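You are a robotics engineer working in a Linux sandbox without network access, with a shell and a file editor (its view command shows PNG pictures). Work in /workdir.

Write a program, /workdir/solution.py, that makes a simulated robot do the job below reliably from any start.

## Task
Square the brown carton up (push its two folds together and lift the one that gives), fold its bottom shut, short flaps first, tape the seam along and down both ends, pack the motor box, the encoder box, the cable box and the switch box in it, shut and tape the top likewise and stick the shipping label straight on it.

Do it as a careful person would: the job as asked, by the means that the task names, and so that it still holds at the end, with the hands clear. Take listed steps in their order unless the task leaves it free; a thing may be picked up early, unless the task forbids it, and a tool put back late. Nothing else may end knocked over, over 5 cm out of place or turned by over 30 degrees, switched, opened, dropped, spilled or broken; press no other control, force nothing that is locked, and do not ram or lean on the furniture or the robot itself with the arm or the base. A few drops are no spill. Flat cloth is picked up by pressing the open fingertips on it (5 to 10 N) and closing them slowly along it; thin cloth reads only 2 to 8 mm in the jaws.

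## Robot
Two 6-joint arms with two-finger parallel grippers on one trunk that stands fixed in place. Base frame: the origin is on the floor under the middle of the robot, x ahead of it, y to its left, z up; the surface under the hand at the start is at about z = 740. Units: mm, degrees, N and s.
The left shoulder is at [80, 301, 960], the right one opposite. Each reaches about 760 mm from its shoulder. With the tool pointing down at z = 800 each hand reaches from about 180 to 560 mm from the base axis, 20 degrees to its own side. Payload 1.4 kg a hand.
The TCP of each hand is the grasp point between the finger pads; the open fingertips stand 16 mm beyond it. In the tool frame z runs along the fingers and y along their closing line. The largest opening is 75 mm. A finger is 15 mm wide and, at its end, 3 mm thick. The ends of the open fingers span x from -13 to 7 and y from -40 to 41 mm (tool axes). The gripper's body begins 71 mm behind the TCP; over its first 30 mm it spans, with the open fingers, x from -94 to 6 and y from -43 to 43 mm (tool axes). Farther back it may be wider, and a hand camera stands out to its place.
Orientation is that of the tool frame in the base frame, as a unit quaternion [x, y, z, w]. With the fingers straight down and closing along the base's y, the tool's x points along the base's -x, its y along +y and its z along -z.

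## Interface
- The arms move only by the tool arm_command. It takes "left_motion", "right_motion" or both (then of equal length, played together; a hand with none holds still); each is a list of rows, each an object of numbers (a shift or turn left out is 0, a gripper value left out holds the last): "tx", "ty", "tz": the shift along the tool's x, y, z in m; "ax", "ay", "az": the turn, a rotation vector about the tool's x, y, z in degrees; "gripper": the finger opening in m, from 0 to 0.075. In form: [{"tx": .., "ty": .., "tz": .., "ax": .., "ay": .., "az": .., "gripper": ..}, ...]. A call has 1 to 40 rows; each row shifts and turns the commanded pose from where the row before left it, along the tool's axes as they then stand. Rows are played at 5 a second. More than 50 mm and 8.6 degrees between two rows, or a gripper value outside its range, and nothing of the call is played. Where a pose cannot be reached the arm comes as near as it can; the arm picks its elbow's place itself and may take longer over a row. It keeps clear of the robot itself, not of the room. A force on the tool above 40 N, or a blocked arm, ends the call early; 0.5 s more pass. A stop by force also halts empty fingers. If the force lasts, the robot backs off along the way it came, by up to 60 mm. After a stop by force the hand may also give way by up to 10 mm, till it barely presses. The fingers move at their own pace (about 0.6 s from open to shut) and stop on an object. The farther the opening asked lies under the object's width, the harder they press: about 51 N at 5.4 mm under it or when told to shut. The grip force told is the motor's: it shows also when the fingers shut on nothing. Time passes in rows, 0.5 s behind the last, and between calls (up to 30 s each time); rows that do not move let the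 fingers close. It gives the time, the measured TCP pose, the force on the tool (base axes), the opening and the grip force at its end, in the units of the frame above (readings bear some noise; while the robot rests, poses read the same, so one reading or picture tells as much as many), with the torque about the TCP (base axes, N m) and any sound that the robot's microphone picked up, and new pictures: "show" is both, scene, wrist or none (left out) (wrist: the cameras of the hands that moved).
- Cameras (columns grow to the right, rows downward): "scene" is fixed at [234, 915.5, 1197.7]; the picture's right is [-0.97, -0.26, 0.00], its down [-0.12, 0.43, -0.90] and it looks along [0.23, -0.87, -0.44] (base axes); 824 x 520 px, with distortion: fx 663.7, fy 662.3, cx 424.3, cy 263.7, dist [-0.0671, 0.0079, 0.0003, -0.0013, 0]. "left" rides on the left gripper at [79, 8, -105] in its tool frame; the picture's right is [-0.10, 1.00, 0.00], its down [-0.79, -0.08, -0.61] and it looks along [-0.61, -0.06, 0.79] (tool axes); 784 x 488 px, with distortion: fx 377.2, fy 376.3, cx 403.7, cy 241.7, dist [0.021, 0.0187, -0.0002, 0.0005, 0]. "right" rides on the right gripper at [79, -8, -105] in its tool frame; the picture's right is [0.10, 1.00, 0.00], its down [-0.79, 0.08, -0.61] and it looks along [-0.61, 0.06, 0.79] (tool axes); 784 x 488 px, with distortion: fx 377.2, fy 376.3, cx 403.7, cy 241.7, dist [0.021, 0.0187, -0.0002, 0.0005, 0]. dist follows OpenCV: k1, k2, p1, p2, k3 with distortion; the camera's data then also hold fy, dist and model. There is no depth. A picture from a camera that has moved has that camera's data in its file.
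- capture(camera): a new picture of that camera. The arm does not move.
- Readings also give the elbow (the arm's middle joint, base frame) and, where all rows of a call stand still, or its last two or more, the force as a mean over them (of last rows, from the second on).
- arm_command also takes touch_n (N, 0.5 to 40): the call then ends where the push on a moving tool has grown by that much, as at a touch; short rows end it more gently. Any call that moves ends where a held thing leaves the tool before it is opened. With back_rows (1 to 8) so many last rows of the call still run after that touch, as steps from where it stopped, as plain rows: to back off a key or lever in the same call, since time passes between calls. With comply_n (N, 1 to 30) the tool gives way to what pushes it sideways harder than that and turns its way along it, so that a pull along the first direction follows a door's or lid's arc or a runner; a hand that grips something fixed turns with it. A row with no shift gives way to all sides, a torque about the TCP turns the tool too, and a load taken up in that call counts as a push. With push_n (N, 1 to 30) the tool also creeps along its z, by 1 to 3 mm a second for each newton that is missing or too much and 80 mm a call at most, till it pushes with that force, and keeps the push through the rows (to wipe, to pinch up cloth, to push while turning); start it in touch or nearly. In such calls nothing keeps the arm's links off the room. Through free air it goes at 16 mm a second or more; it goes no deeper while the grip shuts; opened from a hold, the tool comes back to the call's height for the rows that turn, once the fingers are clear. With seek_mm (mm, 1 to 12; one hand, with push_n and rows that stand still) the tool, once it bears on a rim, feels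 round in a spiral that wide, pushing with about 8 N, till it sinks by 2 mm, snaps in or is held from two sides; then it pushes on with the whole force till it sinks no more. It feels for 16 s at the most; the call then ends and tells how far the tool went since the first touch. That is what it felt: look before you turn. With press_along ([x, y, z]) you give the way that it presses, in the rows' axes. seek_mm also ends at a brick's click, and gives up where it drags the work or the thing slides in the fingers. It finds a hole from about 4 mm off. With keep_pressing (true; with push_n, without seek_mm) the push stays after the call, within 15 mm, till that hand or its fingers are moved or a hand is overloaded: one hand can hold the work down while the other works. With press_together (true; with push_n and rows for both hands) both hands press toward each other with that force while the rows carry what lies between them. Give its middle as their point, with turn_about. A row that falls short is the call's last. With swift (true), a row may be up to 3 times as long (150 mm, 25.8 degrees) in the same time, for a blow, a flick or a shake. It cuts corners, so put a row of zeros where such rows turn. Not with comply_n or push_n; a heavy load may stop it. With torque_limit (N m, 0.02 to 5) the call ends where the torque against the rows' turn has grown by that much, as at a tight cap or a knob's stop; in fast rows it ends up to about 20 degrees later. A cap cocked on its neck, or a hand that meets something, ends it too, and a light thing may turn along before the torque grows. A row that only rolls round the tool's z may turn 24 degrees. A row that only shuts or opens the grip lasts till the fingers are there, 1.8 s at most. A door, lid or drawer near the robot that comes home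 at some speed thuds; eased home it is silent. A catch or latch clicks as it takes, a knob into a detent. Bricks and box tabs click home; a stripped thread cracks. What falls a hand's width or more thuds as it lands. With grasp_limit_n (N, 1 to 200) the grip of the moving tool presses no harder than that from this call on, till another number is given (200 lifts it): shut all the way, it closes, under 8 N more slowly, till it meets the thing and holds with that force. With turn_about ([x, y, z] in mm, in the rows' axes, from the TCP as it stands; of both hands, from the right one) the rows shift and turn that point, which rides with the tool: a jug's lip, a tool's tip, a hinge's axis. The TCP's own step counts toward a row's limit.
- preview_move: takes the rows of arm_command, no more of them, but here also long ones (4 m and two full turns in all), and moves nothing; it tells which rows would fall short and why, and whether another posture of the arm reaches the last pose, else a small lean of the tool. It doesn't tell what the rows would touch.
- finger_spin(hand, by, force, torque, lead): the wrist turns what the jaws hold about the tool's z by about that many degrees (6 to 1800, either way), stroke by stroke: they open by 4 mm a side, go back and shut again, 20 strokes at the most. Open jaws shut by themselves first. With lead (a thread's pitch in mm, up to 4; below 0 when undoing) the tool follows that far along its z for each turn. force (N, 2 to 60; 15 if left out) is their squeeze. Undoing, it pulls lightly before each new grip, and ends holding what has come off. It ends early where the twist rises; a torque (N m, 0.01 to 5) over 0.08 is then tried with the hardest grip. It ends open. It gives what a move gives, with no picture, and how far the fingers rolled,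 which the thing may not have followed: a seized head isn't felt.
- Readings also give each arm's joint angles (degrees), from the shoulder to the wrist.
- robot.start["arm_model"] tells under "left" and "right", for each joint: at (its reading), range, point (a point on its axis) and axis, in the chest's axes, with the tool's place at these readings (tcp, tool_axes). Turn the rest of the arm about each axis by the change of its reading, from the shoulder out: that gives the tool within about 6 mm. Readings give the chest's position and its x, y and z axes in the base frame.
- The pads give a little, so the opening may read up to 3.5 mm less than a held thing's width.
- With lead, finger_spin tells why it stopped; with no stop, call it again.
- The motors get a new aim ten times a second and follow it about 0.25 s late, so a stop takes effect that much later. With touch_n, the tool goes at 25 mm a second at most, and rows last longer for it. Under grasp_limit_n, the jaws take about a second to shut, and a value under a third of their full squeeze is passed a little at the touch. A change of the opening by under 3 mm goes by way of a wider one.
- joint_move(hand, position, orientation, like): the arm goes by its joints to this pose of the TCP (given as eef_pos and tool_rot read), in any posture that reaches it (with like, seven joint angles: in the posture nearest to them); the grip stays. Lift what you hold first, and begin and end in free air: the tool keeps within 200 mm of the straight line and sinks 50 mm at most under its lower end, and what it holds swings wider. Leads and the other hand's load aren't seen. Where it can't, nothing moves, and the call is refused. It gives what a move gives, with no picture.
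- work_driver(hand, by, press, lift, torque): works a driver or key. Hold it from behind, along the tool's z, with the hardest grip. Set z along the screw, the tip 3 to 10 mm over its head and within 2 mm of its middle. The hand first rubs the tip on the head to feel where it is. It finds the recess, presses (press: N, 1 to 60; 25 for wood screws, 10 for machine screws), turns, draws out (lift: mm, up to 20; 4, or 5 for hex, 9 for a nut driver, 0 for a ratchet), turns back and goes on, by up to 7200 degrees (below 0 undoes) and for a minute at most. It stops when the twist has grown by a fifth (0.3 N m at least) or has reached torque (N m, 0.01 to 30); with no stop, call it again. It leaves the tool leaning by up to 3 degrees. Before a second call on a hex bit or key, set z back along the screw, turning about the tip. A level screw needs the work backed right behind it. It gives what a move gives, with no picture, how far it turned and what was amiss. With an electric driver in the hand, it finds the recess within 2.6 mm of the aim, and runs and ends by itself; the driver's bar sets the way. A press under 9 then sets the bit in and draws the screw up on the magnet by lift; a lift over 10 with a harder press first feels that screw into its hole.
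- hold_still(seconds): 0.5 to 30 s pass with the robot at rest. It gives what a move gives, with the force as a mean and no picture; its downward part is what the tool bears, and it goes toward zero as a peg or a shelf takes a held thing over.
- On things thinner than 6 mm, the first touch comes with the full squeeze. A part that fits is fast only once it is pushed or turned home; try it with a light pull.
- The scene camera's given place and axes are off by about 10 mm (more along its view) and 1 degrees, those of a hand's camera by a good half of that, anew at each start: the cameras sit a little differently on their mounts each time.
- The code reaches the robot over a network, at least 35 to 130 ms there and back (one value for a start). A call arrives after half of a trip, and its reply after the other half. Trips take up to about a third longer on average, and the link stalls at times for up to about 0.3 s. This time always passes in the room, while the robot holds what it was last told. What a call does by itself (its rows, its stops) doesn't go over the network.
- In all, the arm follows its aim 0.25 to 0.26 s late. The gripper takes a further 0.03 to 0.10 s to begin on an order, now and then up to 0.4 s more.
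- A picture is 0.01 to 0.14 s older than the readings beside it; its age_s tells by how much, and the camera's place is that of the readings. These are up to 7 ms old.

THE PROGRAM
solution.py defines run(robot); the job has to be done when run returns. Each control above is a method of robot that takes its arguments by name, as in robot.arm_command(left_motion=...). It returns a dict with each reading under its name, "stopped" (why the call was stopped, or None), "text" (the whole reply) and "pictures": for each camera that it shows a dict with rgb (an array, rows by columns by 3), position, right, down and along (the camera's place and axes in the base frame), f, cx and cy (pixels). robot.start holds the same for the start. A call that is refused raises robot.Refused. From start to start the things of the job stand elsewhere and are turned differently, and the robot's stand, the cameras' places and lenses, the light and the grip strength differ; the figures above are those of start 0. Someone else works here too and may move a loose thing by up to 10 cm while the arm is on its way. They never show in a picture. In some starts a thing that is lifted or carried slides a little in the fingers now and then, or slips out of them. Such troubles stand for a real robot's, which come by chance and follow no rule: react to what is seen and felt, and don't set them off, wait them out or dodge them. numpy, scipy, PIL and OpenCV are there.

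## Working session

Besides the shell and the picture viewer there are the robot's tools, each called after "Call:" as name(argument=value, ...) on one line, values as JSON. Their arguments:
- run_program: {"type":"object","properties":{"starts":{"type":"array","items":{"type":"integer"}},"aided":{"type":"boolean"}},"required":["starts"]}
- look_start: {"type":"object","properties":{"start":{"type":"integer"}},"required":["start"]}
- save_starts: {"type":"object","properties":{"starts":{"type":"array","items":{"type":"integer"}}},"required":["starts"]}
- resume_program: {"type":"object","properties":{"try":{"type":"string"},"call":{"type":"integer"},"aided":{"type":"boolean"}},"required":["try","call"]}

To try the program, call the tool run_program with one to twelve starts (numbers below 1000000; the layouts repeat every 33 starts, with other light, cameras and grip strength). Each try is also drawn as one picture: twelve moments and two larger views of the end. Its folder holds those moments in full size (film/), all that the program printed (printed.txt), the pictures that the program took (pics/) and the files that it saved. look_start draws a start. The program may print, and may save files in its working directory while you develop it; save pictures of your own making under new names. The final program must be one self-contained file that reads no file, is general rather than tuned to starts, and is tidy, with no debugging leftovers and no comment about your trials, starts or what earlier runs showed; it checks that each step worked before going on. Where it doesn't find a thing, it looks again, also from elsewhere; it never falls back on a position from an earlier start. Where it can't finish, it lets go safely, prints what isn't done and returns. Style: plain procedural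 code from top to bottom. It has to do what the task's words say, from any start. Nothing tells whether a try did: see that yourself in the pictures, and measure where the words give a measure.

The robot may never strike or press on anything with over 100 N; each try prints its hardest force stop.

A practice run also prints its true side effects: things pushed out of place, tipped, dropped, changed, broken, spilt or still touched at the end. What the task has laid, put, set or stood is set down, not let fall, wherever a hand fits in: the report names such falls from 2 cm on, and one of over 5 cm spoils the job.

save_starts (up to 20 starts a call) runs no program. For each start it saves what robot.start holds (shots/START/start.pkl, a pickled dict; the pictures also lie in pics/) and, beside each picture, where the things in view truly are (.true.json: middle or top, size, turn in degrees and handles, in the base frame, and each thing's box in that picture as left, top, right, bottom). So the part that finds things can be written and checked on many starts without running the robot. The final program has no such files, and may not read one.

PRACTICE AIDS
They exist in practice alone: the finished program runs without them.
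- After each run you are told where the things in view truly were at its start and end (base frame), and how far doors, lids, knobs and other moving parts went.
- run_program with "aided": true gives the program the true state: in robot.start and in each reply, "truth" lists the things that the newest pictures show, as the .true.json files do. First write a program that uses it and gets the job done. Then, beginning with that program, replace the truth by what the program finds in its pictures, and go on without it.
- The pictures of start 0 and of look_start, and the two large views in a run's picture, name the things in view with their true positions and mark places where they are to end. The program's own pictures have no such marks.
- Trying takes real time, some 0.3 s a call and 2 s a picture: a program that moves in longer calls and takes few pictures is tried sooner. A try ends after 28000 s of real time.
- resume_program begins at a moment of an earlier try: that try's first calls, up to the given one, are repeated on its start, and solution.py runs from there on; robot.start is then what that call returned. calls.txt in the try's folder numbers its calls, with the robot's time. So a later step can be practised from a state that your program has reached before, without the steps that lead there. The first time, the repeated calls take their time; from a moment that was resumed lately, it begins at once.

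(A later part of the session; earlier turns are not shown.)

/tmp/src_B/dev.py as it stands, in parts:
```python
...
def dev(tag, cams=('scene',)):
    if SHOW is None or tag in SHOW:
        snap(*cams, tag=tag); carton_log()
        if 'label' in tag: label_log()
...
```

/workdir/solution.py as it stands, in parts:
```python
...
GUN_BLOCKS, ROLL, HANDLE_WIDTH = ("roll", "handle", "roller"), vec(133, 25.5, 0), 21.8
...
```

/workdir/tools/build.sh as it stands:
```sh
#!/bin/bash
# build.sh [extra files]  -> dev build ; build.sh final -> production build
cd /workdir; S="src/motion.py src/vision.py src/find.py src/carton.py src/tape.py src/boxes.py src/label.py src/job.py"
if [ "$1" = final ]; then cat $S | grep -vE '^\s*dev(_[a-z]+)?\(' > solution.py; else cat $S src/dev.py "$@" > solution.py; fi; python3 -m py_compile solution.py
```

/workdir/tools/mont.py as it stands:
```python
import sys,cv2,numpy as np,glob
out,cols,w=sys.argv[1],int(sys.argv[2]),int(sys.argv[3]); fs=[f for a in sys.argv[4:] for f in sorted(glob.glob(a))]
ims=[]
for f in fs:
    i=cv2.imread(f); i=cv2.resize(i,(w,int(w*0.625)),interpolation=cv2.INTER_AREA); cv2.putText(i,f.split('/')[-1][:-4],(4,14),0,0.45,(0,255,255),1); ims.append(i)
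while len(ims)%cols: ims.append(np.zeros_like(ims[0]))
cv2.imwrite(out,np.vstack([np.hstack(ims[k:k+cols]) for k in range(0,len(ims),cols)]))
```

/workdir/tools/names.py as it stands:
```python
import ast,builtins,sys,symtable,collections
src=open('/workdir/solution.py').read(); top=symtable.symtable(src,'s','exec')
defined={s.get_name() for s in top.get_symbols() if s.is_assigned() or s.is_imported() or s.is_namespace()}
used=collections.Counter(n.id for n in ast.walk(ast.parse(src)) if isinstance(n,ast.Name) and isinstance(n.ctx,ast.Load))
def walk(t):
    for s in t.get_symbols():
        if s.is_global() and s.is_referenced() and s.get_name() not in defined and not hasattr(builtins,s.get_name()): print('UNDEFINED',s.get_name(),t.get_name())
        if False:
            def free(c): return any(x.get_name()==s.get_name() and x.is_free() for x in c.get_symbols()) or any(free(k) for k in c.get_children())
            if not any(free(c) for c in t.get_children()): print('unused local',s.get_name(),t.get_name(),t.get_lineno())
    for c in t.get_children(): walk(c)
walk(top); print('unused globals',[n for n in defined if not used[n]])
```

```bash
cd /workdir; tools/build.sh final && python3 tools/names.py; cp solution.py /tmp/final_C.py; grep -c "ROLL\"\|pickle\|dev(" solution.py; for d in runs/122_start* runs/126_start* runs/128_start171; do echo $d $(tail -1 $d/calls.txt | cut -d' ' -f2) $(stat -c %y $(ls -tr $d/pics/* | head -1) $(ls -t $d/pics/* | head -1) $d/solution.py $d/film.png | cut -c12-19); done
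```

```text
unused globals ['run']
0
runs/122_start134 884.8 00:00:00 00:00:00 03:19:45 00:00:00
runs/122_start135 928.6 00:00:00 00:00:00 03:18:17 00:00:00
runs/122_start136 951.5 00:00:00 00:00:00 03:18:18 00:00:00
runs/122_start137 898.3 00:00:00 00:00:00 03:19:02 00:00:00
runs/122_start138 959.0 00:00:00 00:00:00 03:18:20 00:00:00
runs/122_start139 898.2 00:00:00 00:00:00 03:19:06 00:00:00
runs/122_start140 927.0 00:00:00 00:00:00 03:18:19 00:00:00
runs/122_start141 880.6 00:00:00 00:00:00 03:19:46 00:00:00
runs/122_start142 907.5 00:00:00 00:00:00 03:19:41 00:00:00
runs/122_start143 900.0 00:00:00 00:00:00 03:18:59 00:00:00
runs/122_start152 1032.4 00:00:00 00:00:00 03:19:43 00:00:00
runs/122_start154 918.6 00:00:00 00:00:00 03:19:01 00:00:00
runs/126_start126 960.1 00:00:00 00:00:00 04:06:06 00:00:00
runs/126_start127 910.8 00:00:00 00:00:00 04:06:38 00:00:00
runs/126_start128 893.1 00:00:00 00:00:00 04:06:03 00:00:00
runs/126_start129 902.3 00:00:00 00:00:00 04:06:42 00:00:00
runs/126_start130 882.0 00:00:00 00:00:00 04:05:27 00:00:00
runs/126_start131 899.4 00:00:00 00:00:00 04:05:27 00:00:00
runs/126_start132 1005.7 00:00:00 00:00:00 04:05:28 00:00:00
runs/126_start133 1163.8 00:00:00 00:00:00 04:06:04 00:00:00
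runs/126_start144 944.4 00:00:00 00:00:00 04:06:02 00:00:00
runs/126_start145 949.5 00:00:00 00:00:00 04:05:27 00:00:00
runs/126_start146 880.6 00:00:00 00:00:00 04:06:41 00:00:00
runs/126_start171 1207.5 00:00:00 00:00:00 04:06:40 00:00:00
runs/128_start171 521.0 00:00:00 00:00:00 04:47:10 00:00:00
```

Call:
run_program(starts=[147,148,149,150,151,153,155,156,157,158])

```text
start 147: the program ran to its end; ended at 965 s after 502 calls; force stops 0; side effects: none; picture: runs/129_start147/film.png
truly, at the start (base frame, mm): brown carton middle [417.0, 80.0, 742.0], turned -96.0 degrees; motor box middle [267.0, 330.0, 760.0], turned 105.0 degrees; brown carton inside top [372.0, 84.0, 828.0], turned -96.0 degrees; encoder box middle [370.0, 295.0, 757.0], turned 80.0 degrees; cable box middle [698.0, 312.0, 754.0], turned -172.0 degrees; switch box middle [468.0, 389.0, 755.0], turned 143.0 degrees; shipping label middle [689.0, -316.0, 815.0], turned -117.0 degrees; brown carton back bottom flap middle [307.0, -81.0, 752.0], turned to 0.0 degrees (shut 90.0, open 0.0); brown carton front bottom flap middle [323.0, 89.0, 742.0], turned to 0.0 degrees (shut 90.0, open 0.0); brown carton back wall middle [400.0, -90.0, 752.0], turned to 178.0 degrees (shut 90.0, open 0.0); brown carton left bottom flap middle [331.0, 123.0, 749.0], turned to 0.0 degrees (shut 90.0, open 0.0); brown carton left wall middle [420.0, 114.0, 749.0], turned to 2.0 degrees (shut 90.0, open 0.0); tennis ball middle [281.0, 508.0, 777.0], turned -83.0 degrees; white dish middle [281.0, 508.0, 751.0], turned -83.0 degrees; brown carton back top flap middle [494.0, -99.0, 752.0], turned to 0.0 degrees (shut 90.0, open 0.0); brown carton left top flap middle [510.0, 106.0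, 749.0], turned to 0.0 degrees (shut 90.0, open 0.0)
truly, at the end (base frame, mm): brown carton middle [492.0, 22.0, 792.0], turned -91.0 degrees; shipping label middle [360.0, 19.0, 845.0], turned -1.0 degrees; red tape gun middle [370.0, -311.0, 769.0], turned 16.0 degrees; tennis ball middle [281.0, 508.0, 777.0], turned -83.0 degrees; brown carton left top flap middle [408.0, 100.0, 837.0], turned to 92.7 degrees (shut 90.0, open 0.0); brown carton left wall middle [408.0, 143.0, 792.0], turned to 88.1 degrees (shut 90.0, open 0.0); white dish middle [281.0, 508.0, 751.0], turned -83.0 degrees; brown carton right wall middle [402.0, -101.0, 792.0], turned to 88.1 degrees (shut 90.0, open 0.0); brown carton right top flap middle [402.0, -57.0, 839.0], turned to 89.9 degrees (shut 90.0, open 0.0); brown carton back top flap middle [361.0, 20.0, 843.0], turned to 90.0 degrees (shut 90.0, open 0.0); brown carton left bottom flap middle [408.0, 100.0, 745.0], turned to 89.7 degrees (shut 90.0, open 0.0); brown carton back wall middle [318.0, 20.0, 792.0], turned to 91.9 degrees (shut 90.0, open 0.0); brown carton front top flap middle [449.0, 23.0, 843.0], turned to 90.1 degrees (shut 90.0, open 0.0); brown carton back bottom flap middle [362.0, 20.0, 742.0], turned to 90.0 degrees (shut 90.0, open 0.0)
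truly, parts that move: brown carton back bottom flap turns from 90 (shut) to 0 (open) degrees: 0 at the start, 0 to 90.4 on the way, 90 at the end; brown carton front bottom flap turns from 90 (shut) to 0 (open) degrees: 0 at the start, 0 to 90.5 on the way, 90 at the end; brown carton back wall turns from 90 (shut) to 0 (open) degrees: 178 at the start, 45 to 178 on the way, 91.9 at the end; brown carton left bottom flap turns from 90 (shut) to 0 (open) degrees: 0 at the start, 0 to 155.9 on the way, 89.7 at the end; brown carton left wall turns from 90 (shut) to 0 (open) degrees: 2 at the start, 2 to 135 on the way, 88.1 at the end; brown carton back top flap turns from 90 (shut) to 0 (open) degrees: 0 at the start, -1.5 to 90.6 on the way, 90 at the end; brown carton left top flap turns from 90 (shut) to 0 (open) degrees: 0 at the start, 0 to 155.9 on the way, 92.7 at the end; brown carton right wall turns from 90 (shut) to 0 (open) degrees: 2 at the start, 2 to 135 on the way, 88.1 at the end
Trouble: the tape gun slipped out of the fingers.
The carton is packed, taped and labelled.

start 148: the program ran to its end; ended at 913 s after 488 calls; force stops 0; side effects: none; picture: runs/129_start148/film.png
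truly, at the start (base frame, mm): brown carton middle [426.0, 119.0, 742.0], turned -84.0 degrees; motor box middle [394.0, 357.0, 760.0], turned 22.0 degrees; brown carton inside top [381.0, 114.0, 828.0], turned -84.0 degrees; encoder box middle [650.0, 477.0, 757.0], turned 119.0 degrees; cable box middle [638.0, 320.0, 754.0], turned -173.0 degrees; switch box middle [751.0, 454.0, 755.0], turned -69.0 degrees; shipping label middle [661.0, -305.0, 815.0], turned -95.0 degrees; brown carton back bottom flap middle [349.0, -60.0, 752.0], turned to 0.0 degrees (shut 90.0, open 0.0); brown carton right bottom flap middle [357.0, -94.0, 745.0], turned to -0.0 degrees (shut 90.0, open 0.0); brown carton back wall middle [443.0, -50.0, 752.0], turned to 178.0 degrees (shut 90.0, open 0.0); brown carton front bottom flap middle [332.0, 110.0, 742.0], turned to 0.0 degrees (shut 90.0, open 0.0); brown carton right wall middle [446.0, -85.0, 745.0], turned to 2.0 degrees (shut 90.0, open 0.0); brown carton left bottom flap middle [333.0, 145.0, 749.0], turned to 0.0 degrees (shut 90.0, open 0.0); blue shorts middle [76.0, 693.0, 766.0], its own corners (two of the hem, then the upper outer ends) [[126.0, 678.0, 741.0], [44.0, 648.0, 741.0], [33.0, 705.0, 761.0], [41.0, 724.0, 741.0]], the middle of its top edge [-6.0, 673.0, 759.0], 28% lying open; tennis ball middle [436.0, 510.0, 777.0], turned -83.0 degrees; white dish middle [436.0, 510.0, 751.0], turned -83.0 degrees
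truly, at the end (base frame, mm): brown carton middle [494.0, 25.0, 792.0], turned -92.0 degrees; shipping label middle [363.0, 30.0, 845.0], turned -2.0 degrees; brown carton left top flap middle [411.0, 103.0, 839.0], turned to 89.9 degrees (shut 90.0, open 0.0); red tape gun middle [437.0, -309.0, 769.0], turned 10.0 degrees; brown carton left wall middle [410.0, 146.0, 792.0], turned to 87.8 degrees (shut 90.0, open 0.0); tennis ball middle [436.0, 510.0, 777.0], turned -83.0 degrees; brown carton right wall middle [404.0, -98.0, 792.0], turned to 87.8 degrees (shut 90.0, open 0.0); brown carton right top flap middle [403.0, -54.0, 839.0], turned to 89.9 degrees (shut 90.0, open 0.0); brown carton back top flap middle [363.0, 22.0, 843.0], turned to 90.1 degrees (shut 90.0, open 0.0); white dish middle [436.0, 510.0, 751.0], turned -83.0 degrees; brown carton left bottom flap middle [411.0, 103.0, 745.0], turned to 89.7 degrees (shut 90.0, open 0.0); brown carton back wall middle [320.0, 24.0, 792.0], turned to 92.2 degrees (shut 90.0, open 0.0); brown carton front top flap middle [451.0, 26.0, 843.0], turned to 90.1 degrees (shut 90.0, open 0.0); brown carton right bottom flap middle [403.0, -54.0, 745.0], turned to 89.7 degrees (shut 90.0, open 0.0); brown carton back bottom flap middle [363.0, 22.0, 742.0], turned to 90.0 degrees (shut 90.0, open 0.0)
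truly, parts that move: brown carton back bottom flap turns from 90 (shut) to 0 (open) degrees: 0 at the start, 0 to 90.4 on the way, 90 at the end; brown carton right bottom flap turns from 90 (shut) to 0 (open) degrees: -0 at the start, -0 to 156.3 on the way, 89.7 at the end; brown carton back wall turns from 90 (shut) to 0 (open) degrees: 178 at the start, 45 to 178 on the way, 92.2 at the end; brown carton front bottom flap turns from 90 (shut) to 0 (open) degrees: 0 at the start, 0 to 90.4 on the way, 90 at the end; brown carton right wall turns from 90 (shut) to 0 (open) degrees: 2 at the start, 2 to 135 on the way, 87.8 at the end; brown carton left bottom flap turns from 90 (shut) to 0 (open) degrees: 0 at the start, 0 to 154.9 on the way, 89.7 at the end; brown carton left wall turns from 90 (shut) to 0 (open) degrees: 2 at the start, 2 to 135 on the way, 87.8 at the end; brown carton left top flap turns from 90 (shut) to 0 (open) degrees: 0 at the start, 0 to 150.4 on the way, 89.9 at the end
The carton is packed, taped and labelled.

start 149: the program ran to its end; ended at 922 s after 496 calls; force stops 0; side effects: none; picture: runs/129_start149/film.png
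truly, at the start (base frame, mm): brown carton middle [270.0, 43.0, 742.0], turned -78.0 degrees; motor box middle [288.0, 220.0, 760.0], turned 5.0 degrees; brown carton inside top [226.0, 34.0, 828.0], turned -78.0 degrees; encoder box middle [421.0, 315.0, 757.0], turned -60.0 degrees; cable box middle [481.0, 41.0, 754.0], turned -8.0 degrees; switch box middle [537.0, 201.0, 755.0], turned 78.0 degrees; shipping label middle [546.0, -374.0, 815.0], turned -71.0 degrees; brown carton back wall middle [304.0, -124.0, 752.0], turned to 178.0 degrees (shut 90.0, open 0.0); brown carton back top flap middle [396.0, -105.0, 752.0], turned to 0.0 degrees (shut 90.0, open 0.0); brown carton left top flap middle [351.0, 95.0, 749.0], turned to 0.0 degrees (shut 90.0, open 0.0); brown carton back bottom flap middle [212.0, -143.0, 752.0], turned to 0.0 degrees (shut 90.0, open 0.0); brown carton left wall middle [263.0, 77.0, 749.0], turned to 2.0 degrees (shut 90.0, open 0.0); brown carton front top flap middle [362.0, 62.0, 742.0], turned to 0.0 degrees (shut 90.0, open 0.0); tennis ball middle [279.0, 375.0, 777.0], turned -99.0 degrees; brown carton front bottom flap middle [178.0, 24.0, 742.0], turned to 0.0 degrees (shut 90.0, open 0.0); white dish middle [279.0, 375.0, 751.0], turned -99.0 degrees
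truly, at the end (base frame, mm): brown carton middle [492.0, 24.0, 792.0], turned -91.0 degrees; shipping label middle [361.0, 23.0, 845.0], turned 0.0 degrees; tennis ball middle [279.0, 375.0, 777.0], turned -99.0 degrees; red tape gun middle [306.0, -400.0, 769.0], turned 16.0 degrees; white dish middle [279.0, 375.0, 751.0], turned -99.0 degrees; brown carton left top flap middle [409.0, 102.0, 837.0], turned to 92.6 degrees (shut 90.0, open 0.0); brown carton left wall middle [408.0, 145.0, 792.0], turned to 87.8 degrees (shut 90.0, open 0.0); brown carton right wall middle [403.0, -99.0, 792.0], turned to 87.8 degrees (shut 90.0, open 0.0); brown carton right top flap middle [402.0, -56.0, 839.0], turned to 89.9 degrees (shut 90.0, open 0.0); brown carton back top flap middle [362.0, 21.0, 843.0], turned to 90.1 degrees (shut 90.0, open 0.0); label feeder middle [571.0, -367.0, 777.0], turned -71.0 degrees; brown carton back wall middle [319.0, 22.0, 792.0], turned to 92.2 degrees (shut 90.0, open 0.0); brown carton front top flap middle [449.0, 25.0, 843.0], turned to 90.1 degrees (shut 90.0, open 0.0)
truly, parts that move: brown carton back wall turns from 90 (shut) to 0 (open) degrees: 178 at the start, 45 to 178 on the way, 92.2 at the end; brown carton back top flap turns from 90 (shut) to 0 (open) degrees: 0 at the start, -1.5 to 90.6 on the way, 90.1 at the end; brown carton left top flap turns from 90 (shut) to 0 (open) degrees: 0 at the start, 0 to 155.5 on the way, 92.6 at the end; brown carton back bottom flap turns from 90 (shut) to 0 (open) degrees: 0 at the start, -0.1 to 90.4 on the way, 90 at the end; brown carton left wall turns from 90 (shut) to 0 (open) degrees: 2 at the start, 2 to 135 on the way, 87.8 at the end; brown carton front top flap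 turns from 90 (shut) to 0 (open) degrees: 0 at the start, -0.7 to 90.3 on the way, 90.1 at the end; brown carton front bottom flap turns from 90 (shut) to 0 (open) degrees: 0 at the start, 0 to 90.4 on the way, 90 at the end; brown carton right top flap turns from 90 (shut) to 0 (open) degrees: -0 at the start, -0 to 105.6 on the way, 89.9 at the end
The carton is packed, taped and labelled.

start 150: the program ran to its end; ended at 921 s after 495 calls; force stops 0; side effects: none; picture: runs/129_start150/film.png
truly, at the start (base frame, mm): brown carton middle [361.0, -2.0, 742.0], turned -60.0 degrees; motor box middle [443.0, 234.0, 760.0], turned -151.0 degrees; brown carton inside top [323.0, -24.0, 828.0], turned -60.0 degrees; encoder box middle [590.0, 137.0, 757.0], turned 171.0 degrees; cable box middle [601.0, 227.0, 754.0], turned -19.0 degrees; switch box middle [641.0, 449.0, 755.0], turned -29.0 degrees; shipping label middle [660.0, -328.0, 815.0], turned -120.0 degrees; brown carton back bottom flap middle [364.0, -196.0, 752.0], turned to 0.0 degrees (shut 90.0, open 0.0); brown carton front bottom flap middle [280.0, -49.0, 742.0], turned to 0.0 degrees (shut 90.0, open 0.0); brown carton left bottom flap middle [266.0, -16.0, 749.0], turned to 0.0 degrees (shut 90.0, open 0.0); brown carton right bottom flap middle [385.0, -225.0, 745.0], turned to -0.0 degrees (shut 90.0, open 0.0); brown carton back wall middle [446.0, -150.0, 752.0], turned to 178.0 degrees (shut 90.0, open 0.0); brown carton left wall middle [344.0, 28.0, 749.0], turned to 2.0 degrees (shut 90.0, open 0.0); brown carton left top flap middle [422.0, 73.0, 749.0], turned to 0.0 degrees (shut 90.0, open 0.0); brown carton back top flap middle [527.0, -104.0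, 752.0], turned to 0.0 degrees (shut 90.0, open 0.0); brown carton front top flap middle [443.0, 44.0, 742.0], turned to 0.0 degrees (shut 90.0, open 0.0)
truly, at the end (base frame, mm): brown carton middle [492.0, 22.0, 792.0], turned -93.0 degrees; shipping label middle [360.0, 21.0, 845.0], turned -3.0 degrees; red tape gun middle [415.0, -371.0, 769.0], turned 14.0 degrees; brown carton left top flap middle [410.0, 101.0, 839.0], turned to 90.0 degrees (shut 90.0, open 0.0); brown carton left wall middle [411.0, 144.0, 792.0], turned to 87.9 degrees (shut 90.0, open 0.0); tennis ball middle [461.0, 443.0, 777.0], turned -79.0 degrees; brown carton right wall middle [399.0, -99.0, 792.0], turned to 87.9 degrees (shut 90.0, open 0.0); brown carton right top flap middle [400.0, -56.0, 839.0], turned to 89.9 degrees (shut 90.0, open 0.0); white dish middle [461.0, 443.0, 751.0], turned -79.0 degrees; brown carton back top flap middle [361.0, 22.0, 843.0], turned to 90.1 degrees (shut 90.0, open 0.0); brown carton left bottom flap middle [410.0, 101.0, 745.0], turned to 89.7 degrees (shut 90.0, open 0.0); brown carton back wall middle [318.0, 24.0, 792.0], turned to 92.1 degrees (shut 90.0, open 0.0); brown carton front top flap middle [449.0, 24.0, 843.0], turned to 90.1 degrees (shut 90.0, open 0.0); brown carton back bottom flap middle [361.0, 22.0, 742.0], turned to 90.0 degrees (shut 90.0, open 0.0)
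truly, parts that move: brown carton back bottom flap turns from 90 (shut) to 0 (open) degrees: 0 at the start, 0 to 90.4 on the way, 90 at the end; brown carton front bottom flap turns from 90 (shut) to 0 (open) degrees: 0 at the start, 0 to 90.4 on the way, 90 at the end; brown carton left bottom flap turns from 90 (shut) to 0 (open) degrees: 0 at the start, 0 to 154.8 on the way, 89.7 at the end; brown carton right bottom flap turns from 90 (shut) to 0 (open) degrees: -0 at the start, -0 to 158.2 on the way, 89.7 at the end; brown carton back wall turns from 90 (shut) to 0 (open) degrees: 178 at the start, 45 to 178 on the way, 92.1 at the end; brown carton left wall turns from 90 (shut) to 0 (open) degrees: 2 at the start, 2 to 135 on the way, 87.9 at the end; brown carton left top flap turns from 90 (shut) to 0 (open) degrees: 0 at the start, 0 to 151.3 on the way, 90 at the end; brown carton back top flap turns from 90 (shut) to 0 (open) degrees: 0 at the start, -1.7 to 90.3 on the way, 90.1 at the end
The carton is packed, taped and labelled.

start 151: the program ran to its end; ended at 911 s after 497 calls; force stops 0; side effects: none; picture: runs/129_start151/film.png
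truly, at the start (base frame, mm): brown carton middle [358.0, 5.0, 742.0], turned -90.0 degrees; motor box middle [221.0, 200.0, 760.0], turned -45.0 degrees; brown carton inside top [313.0, 5.0, 828.0], turned -90.0 degrees; encoder box middle [467.0, 250.0, 757.0], turned 100.0 degrees; cable box middle [523.0, 363.0, 754.0], turned -163.0 degrees; switch box middle [254.0, 326.0, 755.0], turned -60.0 degrees; shipping label middle [629.0, -349.0, 815.0], turned -78.0 degrees; brown carton back wall middle [357.0, -165.0, 752.0], turned to 178.0 degrees (shut 90.0, open 0.0); brown carton back bottom flap middle [264.0, -164.0, 752.0], turned to 0.0 degrees (shut 90.0, open 0.0); brown carton right wall middle [357.0, -200.0, 745.0], turned to 2.0 degrees (shut 90.0, open 0.0); brown carton front bottom flap middle [264.0, 6.0, 742.0], turned to 0.0 degrees (shut 90.0, open 0.0); brown carton left wall middle [358.0, 41.0, 749.0], turned to 2.0 degrees (shut 90.0, open 0.0); brown carton right bottom flap middle [267.0, -199.0, 745.0], turned to -0.0 degrees (shut 90.0, open 0.0); brown carton back top flap middle [451.0, -165.0, 752.0], turned to 0.0 degrees (shut 90.0, open 0.0); brown carton left bottom flap middle [268.0, 41.0, 749.0], turned to 0.0 degrees (shut 90.0, open 0.0); brown carton front top flap middle [452.0, 5.0, 742.0], turned to 0.0 degrees (shut 90.0, open 0.0)
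truly, at the end (base frame, mm): brown carton middle [481.0, 23.0, 792.0], turned -92.0 degrees; shipping label middle [350.0, 24.0, 845.0], turned -2.0 degrees; red tape gun middle [363.0, -364.0, 769.0], turned 0.0 degrees; tennis ball middle [293.0, 484.0, 777.0], turned -115.0 degrees; brown carton left top flap middle [398.0, 102.0, 838.0], turned to 91.2 degrees (shut 90.0, open 0.0); brown carton left wall middle [398.0, 145.0, 792.0], turned to 87.8 degrees (shut 90.0, open 0.0); white dish middle [293.0, 484.0, 751.0], turned -115.0 degrees; brown carton right wall middle [390.0, -99.0, 792.0], turned to 87.8 degrees (shut 90.0, open 0.0); brown carton right top flap middle [390.0, -56.0, 839.0], turned to 89.9 degrees (shut 90.0, open 0.0); brown carton back top flap middle [350.0, 21.0, 843.0], turned to 90.1 degrees (shut 90.0, open 0.0); brown carton left bottom flap middle [398.0, 102.0, 745.0], turned to 89.7 degrees (shut 90.0, open 0.0); brown carton front top flap middle [438.0, 25.0, 843.0], turned to 90.2 degrees (shut 90.0, open 0.0); brown carton back wall middle [307.0, 23.0, 792.0], turned to 92.2 degrees (shut 90.0, open 0.0); brown carton right bottom flap middle [390.0, -56.0, 745.0], turned to 89.7 degrees (shut 90.0, open 0.0); brown carton back bottom flap middle [350.0, 21.0, 742.0], turned to 90.0 degrees (shut 90.0, open 0.0)
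truly, parts that move: brown carton back wall turns from 90 (shut) to 0 (open) degrees: 178 at the start, 45 to 178 on the way, 92.2 at the end; brown carton back bottom flap turns from 90 (shut) to 0 (open) degrees: 0 at the start, 0 to 90.4 on the way, 90 at the end; brown carton right wall turns from 90 (shut) to 0 (open) degrees: 2 at the start, 2 to 135 on the way, 87.8 at the end; brown carton front bottom flap turns from 90 (shut) to 0 (open) degrees: 0 at the start, 0 to 90.4 on the way, 90 at the end; brown carton left wall turns from 90 (shut) to 0 (open) degrees: 2 at the start, 2 to 135 on the way, 87.8 at the end; brown carton right bottom flap turns from 90 (shut) to 0 (open) degrees: -0 at the start, -0 to 155.7 on the way, 89.7 at the end; brown carton back top flap turns from 90 (shut) to 0 (open) degrees: 0 at the start, -1.1 to 90.5 on the way, 90.1 at the end; brown carton left bottom flap turns from 90 (shut) to 0 (open) degrees: 0 at the start, 0 to 155.5 on the way, 89.7 at the end
Trouble: the fingers came down on the motor box.
The carton is packed, taped and labelled.

start 153: the program ran to its end; ended at 878 s after 487 calls; force stops 0; side effects: none; picture: runs/129_start153/film.png
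truly, at the start (base frame, mm): brown carton middle [467.0, 118.0, 742.0], turned -90.0 degrees; motor box middle [305.0, 279.0, 760.0], turned -170.0 degrees; brown carton inside top [422.0, 118.0, 828.0], turned -90.0 degrees; encoder box middle [437.0, 309.0, 757.0], turned -113.0 degrees; cable box middle [525.0, 335.0, 754.0], turned -89.0 degrees; switch box middle [614.0, 353.0, 755.0], turned -18.0 degrees; shipping label middle [629.0, -349.0, 815.0], turned -78.0 degrees; brown carton back bottom flap middle [374.0, -52.0, 752.0], turned to 0.0 degrees (shut 90.0, open 0.0); brown carton right bottom flap middle [378.0, -87.0, 745.0], turned to -0.0 degrees (shut 90.0, open 0.0); brown carton front bottom flap middle [373.0, 118.0, 742.0], turned to 0.0 degrees (shut 90.0, open 0.0); brown carton back wall middle [468.0, -52.0, 752.0], turned to 178.0 degrees (shut 90.0, open 0.0); brown carton left bottom flap middle [377.0, 153.0, 749.0], turned to 0.0 degrees (shut 90.0, open 0.0); tennis ball middle [375.0, 482.0, 777.0], turned -88.0 degrees; brown carton right wall middle [468.0, -87.0, 745.0], turned to 2.0 degrees (shut 90.0, open 0.0); white dish middle [375.0, 482.0, 751.0], turned -88.0 degrees; brown carton left wall middle [467.0, 153.0, 749.0], turned to 2.0 degrees (shut 90.0, open 0.0)
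truly, at the end (base frame, mm): brown carton middle [510.0, 23.0, 792.0], turned -92.0 degrees; shipping label middle [380.0, 24.0, 845.0], turned -2.0 degrees; red tape gun middle [396.0, -315.0, 769.0], turned 8.0 degrees; tennis ball middle [375.0, 482.0, 777.0], turned -88.0 degrees; brown carton left top flap middle [428.0, 102.0, 838.0], turned to 92.0 degrees (shut 90.0, open 0.0); brown carton left wall middle [428.0, 145.0, 792.0], turned to 87.8 degrees (shut 90.0, open 0.0); white dish middle [375.0, 482.0, 751.0], turned -88.0 degrees; brown carton right wall middle [419.0, -99.0, 792.0], turned to 87.8 degrees (shut 90.0, open 0.0); brown carton right top flap middle [419.0, -55.0, 839.0], turned to 89.9 degrees (shut 90.0, open 0.0); brown carton back top flap middle [380.0, 22.0, 843.0], turned to 90.1 degrees (shut 90.0, open 0.0); brown carton back wall middle [337.0, 23.0, 792.0], turned to 92.2 degrees (shut 90.0, open 0.0); brown carton left bottom flap middle [428.0, 102.0, 745.0], turned to 89.7 degrees (shut 90.0, open 0.0); brown carton front top flap middle [467.0, 25.0, 843.0], turned to 90.1 degrees (shut 90.0, open 0.0); brown carton back bottom flap middle [380.0, 22.0, 742.0], turned to 90.0 degrees (shut 90.0, open 0.0)
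truly, parts that move: brown carton back bottom flap turns from 90 (shut) to 0 (open) degrees: 0 at the start, 0 to 90.4 on the way, 90 at the end; brown carton right bottom flap turns from 90 (shut) to 0 (open) degrees: -0 at the start, -0 to 153.2 on the way, 89.7 at the end; brown carton front bottom flap turns from 90 (shut) to 0 (open) degrees: 0 at the start, 0 to 90.4 on the way, 90 at the end; brown carton back wall turns from 90 (shut) to 0 (open) degrees: 178 at the start, 45 to 178 on the way, 92.2 at the end; brown carton left bottom flap turns from 90 (shut) to 0 (open) degrees: 0 at the start, 0 to 154.3 on the way, 89.7 at the end; brown carton right wall turns from 90 (shut) to 0 (open) degrees: 2 at the start, 2 to 135 on the way, 87.8 at the end; brown carton left wall turns from 90 (shut) to 0 (open) degrees: 2 at the start, 2 to 135 on the way, 87.8 at the end; brown carton left top flap turns from 90 (shut) to 0 (open) degrees: 0 at the start, 0 to 154.7 on the way, 92 at the end
The carton is packed, taped and labelled.

start 155: the program ran to its end; ended at 872 s after 480 calls; force stops 0; side effects: none; picture: runs/129_start155/film.png
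truly, at the start (base frame, mm): brown carton middle [462.0, -75.0, 742.0], turned -129.0 degrees; motor box middle [296.0, 283.0, 760.0], turned -160.0 degrees; brown carton inside top [427.0, -47.0, 828.0], turned -129.0 degrees; encoder box middle [436.0, 169.0, 757.0], turned 157.0 degrees; cable box middle [413.0, 280.0, 754.0], turned 124.0 degrees; switch box middle [576.0, 335.0, 755.0], turned -81.0 degrees; shipping label middle [659.0, -389.0, 815.0], turned -107.0 degrees; brown carton back bottom flap middle [282.0, -147.0, 752.0], turned to 0.0 degrees (shut 90.0, open 0.0); brown carton right bottom flap middle [263.0, -177.0, 745.0], turned to -0.0 degrees (shut 90.0, open 0.0); brown carton back wall middle [354.0, -207.0, 752.0], turned to 178.0 degrees (shut 90.0, open 0.0); brown carton front bottom flap middle [389.0, -16.0, 742.0], turned to 0.0 degrees (shut 90.0, open 0.0); brown carton left bottom flap middle [415.0, 9.0, 749.0], turned to 0.0 degrees (shut 90.0, open 0.0); brown carton back top flap middle [427.0, -266.0, 752.0], turned to 0.0 degrees (shut 90.0, open 0.0); brown carton left wall middle [484.0, -48.0, 749.0], turned to 2.0 degrees (shut 90.0, open 0.0); brown carton front top flap middle [535.0, -135.0, 742.0], turned to 0.0 degrees (shut 90.0, open 0.0); brown carton left top flap middle [554.0, -105.0, 749.0], turned to 0.0 degrees (shut 90.0, open 0.0)
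truly, at the end (base frame, mm): brown carton middle [496.0, 25.0, 792.0], turned -91.0 degrees; shipping label middle [366.0, 23.0, 845.0], turned -2.0 degrees; tennis ball middle [398.0, 454.0, 777.0], turned -81.0 degrees; red tape gun middle [426.0, -423.0, 769.0], turned 13.0 degrees; brown carton left top flap middle [412.0, 102.0, 839.0], turned to 90.0 degrees (shut 90.0, open 0.0); brown carton left wall middle [412.0, 145.0, 792.0], turned to 87.8 degrees (shut 90.0, open 0.0); white dish middle [398.0, 454.0, 751.0], turned -81.0 degrees; brown carton right wall middle [407.0, -98.0, 792.0], turned to 87.8 degrees (shut 90.0, open 0.0); brown carton right top flap middle [407.0, -55.0, 839.0], turned to 89.9 degrees (shut 90.0, open 0.0); brown carton back top flap middle [366.0, 21.0, 843.0], turned to 90.1 degrees (shut 90.0, open 0.0); brown carton left bottom flap middle [412.0, 102.0, 745.0], turned to 89.7 degrees (shut 90.0, open 0.0); brown carton back wall middle [323.0, 22.0, 792.0], turned to 92.2 degrees (shut 90.0, open 0.0); brown carton front top flap middle [453.0, 26.0, 843.0], turned to 90.1 degrees (shut 90.0, open 0.0); brown carton back bottom flap middle [366.0, 21.0, 742.0], turned to 90.0 degrees (shut 90.0, open 0.0)
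truly, parts that move: brown carton back bottom flap turns from 90 (shut) to 0 (open) degrees: 0 at the start, 0 to 90.4 on the way, 90 at the end; brown carton right bottom flap turns from 90 (shut) to 0 (open) degrees: -0 at the start, -0 to 155.5 on the way, 89.7 at the end; brown carton back wall turns from 90 (shut) to 0 (open) degrees: 178 at the start, 45 to 178 on the way, 92.2 at the end; brown carton front bottom flap turns from 90 (shut) to 0 (open) degrees: 0 at the start, 0 to 90.4 on the way, 90 at the end; brown carton left bottom flap turns from 90 (shut) to 0 (open) degrees: 0 at the start, 0 to 153.9 on the way, 89.7 at the end; brown carton back top flap turns from 90 (shut) to 0 (open) degrees: 0 at the start, -0.9 to 90.4 on the way, 90.1 at the end; brown carton left wall turns from 90 (shut) to 0 (open) degrees: 2 at the start, 2 to 135 on the way, 87.8 at the end; brown carton front top flap turns from 90 (shut) to 0 (open) degrees: 0 at the start, -1.8 to 90.3 on the way, 90.1 at the end
The carton is packed, taped and labelled.

start 156: the program ran to its end; ended at 944 s after 508 calls; force stops 0; side effects: none; picture: runs/129_start156/film.png
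truly, at the start (base frame, mm): brown carton middle [414.0, 161.0, 742.0], turned -119.0 degrees; motor box middle [212.0, 380.0, 760.0], turned -150.0 degrees; brown carton inside top [375.0, 183.0, 828.0], turned -119.0 degrees; encoder box middle [316.0, 383.0, 757.0], turned -84.0 degrees; cable box middle [473.0, 391.0, 754.0], turned -53.0 degrees; switch box middle [585.0, 413.0, 755.0], turned 72.0 degrees; shipping label middle [627.0, -343.0, 815.0], turned -68.0 degrees; brown carton back wall middle [331.0, 13.0, 752.0], turned to 178.0 degrees (shut 90.0, open 0.0); brown carton back bottom flap middle [249.0, 59.0, 752.0], turned to 0.0 degrees (shut 90.0, open 0.0); brown carton right bottom flap middle [235.0, 26.0, 745.0], turned to -0.0 degrees (shut 90.0, open 0.0); tennis ball middle [237.0, 509.0, 777.0], turned -81.0 degrees; brown carton back top flap middle [413.0, -33.0, 752.0], turned to 0.0 degrees (shut 90.0, open 0.0); brown carton left bottom flap middle [352.0, 236.0, 749.0], turned to 0.0 degrees (shut 90.0, open 0.0); white dish middle [237.0, 509.0, 751.0], turned -81.0 degrees; brown carton front bottom flap middle [332.0, 207.0, 742.0], turned to 0.0 degrees (shut 90.0, open 0.0); brown carton left wall middle [431.0, 192.0, 749.0], turned to 2.0 degrees (shut 90.0, open 0.0)
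truly, at the end (base frame, mm): brown carton middle [493.0, 23.0, 792.0], turned -91.0 degrees; shipping label middle [364.0, 21.0, 845.0], turned -1.0 degrees; red tape gun middle [386.0, -269.0, 769.0], turned 29.0 degrees; tennis ball middle [237.0, 509.0, 777.0], turned -81.0 degrees; brown carton left top flap middle [409.0, 100.0, 839.0], turned to 89.9 degrees (shut 90.0, open 0.0); brown carton left wall middle [408.0, 144.0, 792.0], turned to 87.8 degrees (shut 90.0, open 0.0); white dish middle [237.0, 509.0, 751.0], turned -81.0 degrees; brown carton right wall middle [404.0, -100.0, 792.0], turned to 87.8 degrees (shut 90.0, open 0.0); brown carton right top flap middle [403.0, -57.0, 839.0], turned to 89.9 degrees (shut 90.0, open 0.0); brown carton back top flap middle [363.0, 19.0, 843.0], turned to 90.1 degrees (shut 90.0, open 0.0); brown carton left bottom flap middle [409.0, 100.0, 745.0], turned to 89.7 degrees (shut 90.0, open 0.0); brown carton back wall middle [319.0, 20.0, 792.0], turned to 92.2 degrees (shut 90.0, open 0.0); brown carton front top flap middle [450.0, 24.0, 843.0], turned to 90.1 degrees (shut 90.0, open 0.0); brown carton back bottom flap middle [363.0, 19.0, 742.0], turned to 90.0 degrees (shut 90.0, open 0.0)
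truly, parts that move: brown carton back wall turns from 90 (shut) to 0 (open) degrees: 178 at the start, 45 to 178 on the way, 92.2 at the end; brown carton back bottom flap turns from 90 (shut) to 0 (open) degrees: 0 at the start, 0 to 90.4 on the way, 90 at the end; brown carton right bottom flap turns from 90 (shut) to 0 (open) degrees: -0 at the start, -0 to 155.9 on the way, 89.7 at the end; brown carton back top flap turns from 90 (shut) to 0 (open) degrees: 0 at the start, -1.6 to 90.4 on the way, 90.1 at the end; brown carton left bottom flap turns from 90 (shut) to 0 (open) degrees: 0 at the start, 0 to 155.7 on the way, 89.7 at the end; brown carton front bottom flap turns from 90 (shut) to 0 (open) degrees: 0 at the start, 0 to 90.4 on the way, 90 at the end; brown carton left wall turns from 90 (shut) to 0 (open) degrees: 2 at the start, 2 to 135 on the way, 87.8 at the end; brown carton left top flap turns from 90 (shut) to 0 (open) degrees: 0 at the start, 0 to 150.6 on the way, 89.9 at the end
The carton is packed, taped and labelled.

start 157: the program ran to its end; ended at 883 s after 471 calls; force stops 0; side effects: none; picture: runs/129_start157/film.png
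truly, at the start (base frame, mm): brown carton middle [322.0, 116.0, 742.0], turned -92.0 degrees; motor box middle [238.0, 343.0, 760.0], turned 59.0 degrees; brown carton inside top [277.0, 117.0, 828.0], turned -92.0 degrees; encoder box middle [538.0, 250.0, 757.0], turned 150.0 degrees; cable box middle [634.0, 367.0, 754.0], turned 22.0 degrees; switch box middle [368.0, 314.0, 755.0], turned -167.0 degrees; shipping label middle [641.0, -307.0, 815.0], turned -121.0 degrees; brown carton back wall middle [316.0, -54.0, 752.0], turned to 178.0 degrees (shut 90.0, open 0.0); brown carton back bottom flap middle [223.0, -51.0, 752.0], turned to 0.0 degrees (shut 90.0, open 0.0); brown carton right bottom flap middle [225.0, -86.0, 745.0], turned to -0.0 degrees (shut 90.0, open 0.0); brown carton right wall middle [315.0, -89.0, 745.0], turned to 2.0 degrees (shut 90.0, open 0.0); brown carton front bottom flap middle [228.0, 119.0, 742.0], turned to 0.0 degrees (shut 90.0, open 0.0); brown carton left bottom flap middle [233.0, 154.0, 749.0], turned to 0.0 degrees (shut 90.0, open 0.0); brown carton left wall middle [323.0, 151.0, 749.0], turned to 2.0 degrees (shut 90.0, open 0.0); brown carton back top flap middle [410.0, -57.0, 752.0], turned to 0.0 degrees (shut 90.0, open 0.0); brown carton right top flap middle [405.0, -92.0, 745.0], turned to -0.0 degrees (shut 90.0, open 0.0)
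truly, at the end (base frame, mm): brown carton middle [493.0, 22.0, 792.0], turned -93.0 degrees; shipping label middle [360.0, 24.0, 845.0], turned -2.0 degrees; red tape gun middle [339.0, -298.0, 769.0], turned 3.0 degrees; tennis ball middle [387.0, 462.0, 777.0], turned -114.0 degrees; brown carton left top flap middle [411.0, 101.0, 839.0], turned to 90.1 degrees (shut 90.0, open 0.0); brown carton left wall middle [412.0, 145.0, 792.0], turned to 87.8 degrees (shut 90.0, open 0.0); white dish middle [387.0, 462.0, 751.0], turned -114.0 degrees; brown carton right wall middle [400.0, -99.0, 792.0], turned to 87.8 degrees (shut 90.0, open 0.0); brown carton right top flap middle [401.0, -56.0, 839.0], turned to 89.9 degrees (shut 90.0, open 0.0); brown carton back top flap middle [362.0, 22.0, 843.0], turned to 90.1 degrees (shut 90.0, open 0.0); brown carton back wall middle [319.0, 24.0, 792.0], turned to 92.2 degrees (shut 90.0, open 0.0); brown carton front top flap middle [450.0, 24.0, 843.0], turned to 90.1 degrees (shut 90.0, open 0.0); brown carton back bottom flap middle [362.0, 22.0, 742.0], turned to 90.0 degrees (shut 90.0, open 0.0)
truly, parts that move: brown carton back wall turns from 90 (shut) to 0 (open) degrees: 178 at the start, 45 to 178 on the way, 92.2 at the end; brown carton back bottom flap turns from 90 (shut) to 0 (open) degrees: 0 at the start, 0 to 90.4 on the way, 90 at the end; brown carton right bottom flap turns from 90 (shut) to 0 (open) degrees: -0 at the start, -0 to 157.1 on the way, 89.7 at the end; brown carton right wall turns from 90 (shut) to 0 (open) degrees: 2 at the start, 2 to 135 on the way, 87.8 at the end; brown carton front bottom flap turns from 90 (shut) to 0 (open) degrees: 0 at the start, 0 to 90.4 on the way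, 90 at the end; brown carton left bottom flap turns from 90 (shut) to 0 (open) degrees: 0 at the start, 0 to 154.9 on the way, 89.7 at the end; brown carton left wall turns from 90 (shut) to 0 (open) degrees: 2 at the start, 2 to 135 on the way, 87.8 at the end; brown carton back top flap turns from 90 (shut) to 0 (open) degrees: 0 at the start, -1.5 to 90.4 on the way, 90.1 at the end
The carton is packed, taped and labelled.

start 158: the program ran to its end; ended at 912 s after 490 calls; force stops 0; side effects: none; picture: runs/129_start158/film.png
truly, at the start (base frame, mm): brown carton middle [368.0, 60.0, 742.0], turned -84.0 degrees; motor box middle [414.0, 311.0, 760.0], turned 4.0 degrees; brown carton inside top [324.0, 56.0, 828.0], turned -84.0 degrees; encoder box middle [575.0, 245.0, 757.0], turned -40.0 degrees; cable box middle [546.0, 373.0, 754.0], turned -56.0 degrees; switch box middle [695.0, 242.0, 755.0], turned -117.0 degrees; shipping label middle [677.0, -350.0, 815.0], turned -103.0 degrees; brown carton back bottom flap middle [292.0, -118.0, 752.0], turned to 0.0 degrees (shut 90.0, open 0.0); brown carton front bottom flap middle [275.0, 51.0, 742.0], turned to 0.0 degrees (shut 90.0, open 0.0); brown carton left bottom flap middle [275.0, 86.0, 749.0], turned to 0.0 degrees (shut 90.0, open 0.0); brown carton back wall middle [385.0, -109.0, 752.0], turned to 178.0 degrees (shut 90.0, open 0.0); brown carton right bottom flap middle [299.0, -153.0, 745.0], turned to -0.0 degrees (shut 90.0, open 0.0); brown carton left wall middle [365.0, 95.0, 749.0], turned to 2.0 degrees (shut 90.0, open 0.0); brown carton right wall middle [389.0, -144.0, 745.0], turned to 2.0 degrees (shut 90.0, open 0.0); brown carton left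 top flap middle [454.0, 104.0, 749.0], turned to 0.0 degrees (shut 90.0, open 0.0); brown carton back top flap middle [479.0, -100.0, 752.0], turned to 0.0 degrees (shut 90.0, open 0.0)
truly, at the end (base frame, mm): brown carton middle [495.0, 23.0, 792.0], turned -92.0 degrees; shipping label middle [363.0, 23.0, 845.0], turned -2.0 degrees; brown carton left top flap middle [413.0, 102.0, 839.0], turned to 89.9 degrees (shut 90.0, open 0.0); red tape gun middle [448.0, -371.0, 769.0], turned 8.0 degrees; brown carton left wall middle [413.0, 145.0, 792.0], turned to 87.8 degrees (shut 90.0, open 0.0); brown carton right wall middle [404.0, -98.0, 792.0], turned to 87.8 degrees (shut 90.0, open 0.0); brown carton right top flap middle [404.0, -55.0, 839.0], turned to 89.9 degrees (shut 90.0, open 0.0); tennis ball middle [474.0, 511.0, 777.0], turned -122.0 degrees; brown carton back top flap middle [364.0, 22.0, 843.0], turned to 90.0 degrees (shut 90.0, open 0.0); white dish middle [474.0, 511.0, 751.0], turned -122.0 degrees; brown carton back wall middle [321.0, 24.0, 792.0], turned to 92.2 degrees (shut 90.0, open 0.0); brown carton front top flap middle [452.0, 25.0, 843.0], turned to 90.1 degrees (shut 90.0, open 0.0); brown carton back bottom flap middle [364.0, 22.0, 742.0], turned to 90.0 degrees (shut 90.0, open 0.0); blue shorts middle [76.0, 593.0, 766.0], its own corners (two of the hem, then the upper outer ends) [[126.0, 578.0, 741.0], [44.0, 548.0, 741.0], [33.0, 605.0, 761.0], [41.0, 624.0, 741.0]], the middle of its top edge [-6.0, 573.0, 759.0], 28% lying open
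truly, parts that move: brown carton back bottom flap turns from 90 (shut) to 0 (open) degrees: 0 at the start, 0 to 90.4 on the way, 90 at the end; brown carton front bottom flap turns from 90 (shut) to 0 (open) degrees: 0 at the start, 0 to 90.4 on the way, 90 at the end; brown carton left bottom flap turns from 90 (shut) to 0 (open) degrees: 0 at the start, 0 to 157.9 on the way, 89.7 at the end; brown carton back wall turns from 90 (shut) to 0 (open) degrees: 178 at the start, 45 to 178 on the way, 92.2 at the end; brown carton right bottom flap turns from 90 (shut) to 0 (open) degrees: -0 at the start, -0 to 153.4 on the way, 89.7 at the end; brown carton left wall turns from 90 (shut) to 0 (open) degrees: 2 at the start, 2 to 135 on the way, 87.8 at the end; brown carton right wall turns from 90 (shut) to 0 (open) degrees: 2 at the start, 2 to 135 on the way, 87.8 at the end; brown carton left top flap turns from 90 (shut) to 0 (open) degrees: 0 at the start, 0 to 150.8 on the way, 89.9 at the end
The carton is packed, taped and labelled.
```

```bash
cd /workdir; cmp solution.py /tmp/final_C.py && echo same; f=""; for d in runs/129_start*; do f="$f $(ls $d/pics/*.png | tail -2)"; done; python3 tools/mont.py /tmp/m1.png 4 480 $f
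```

```text
same
```

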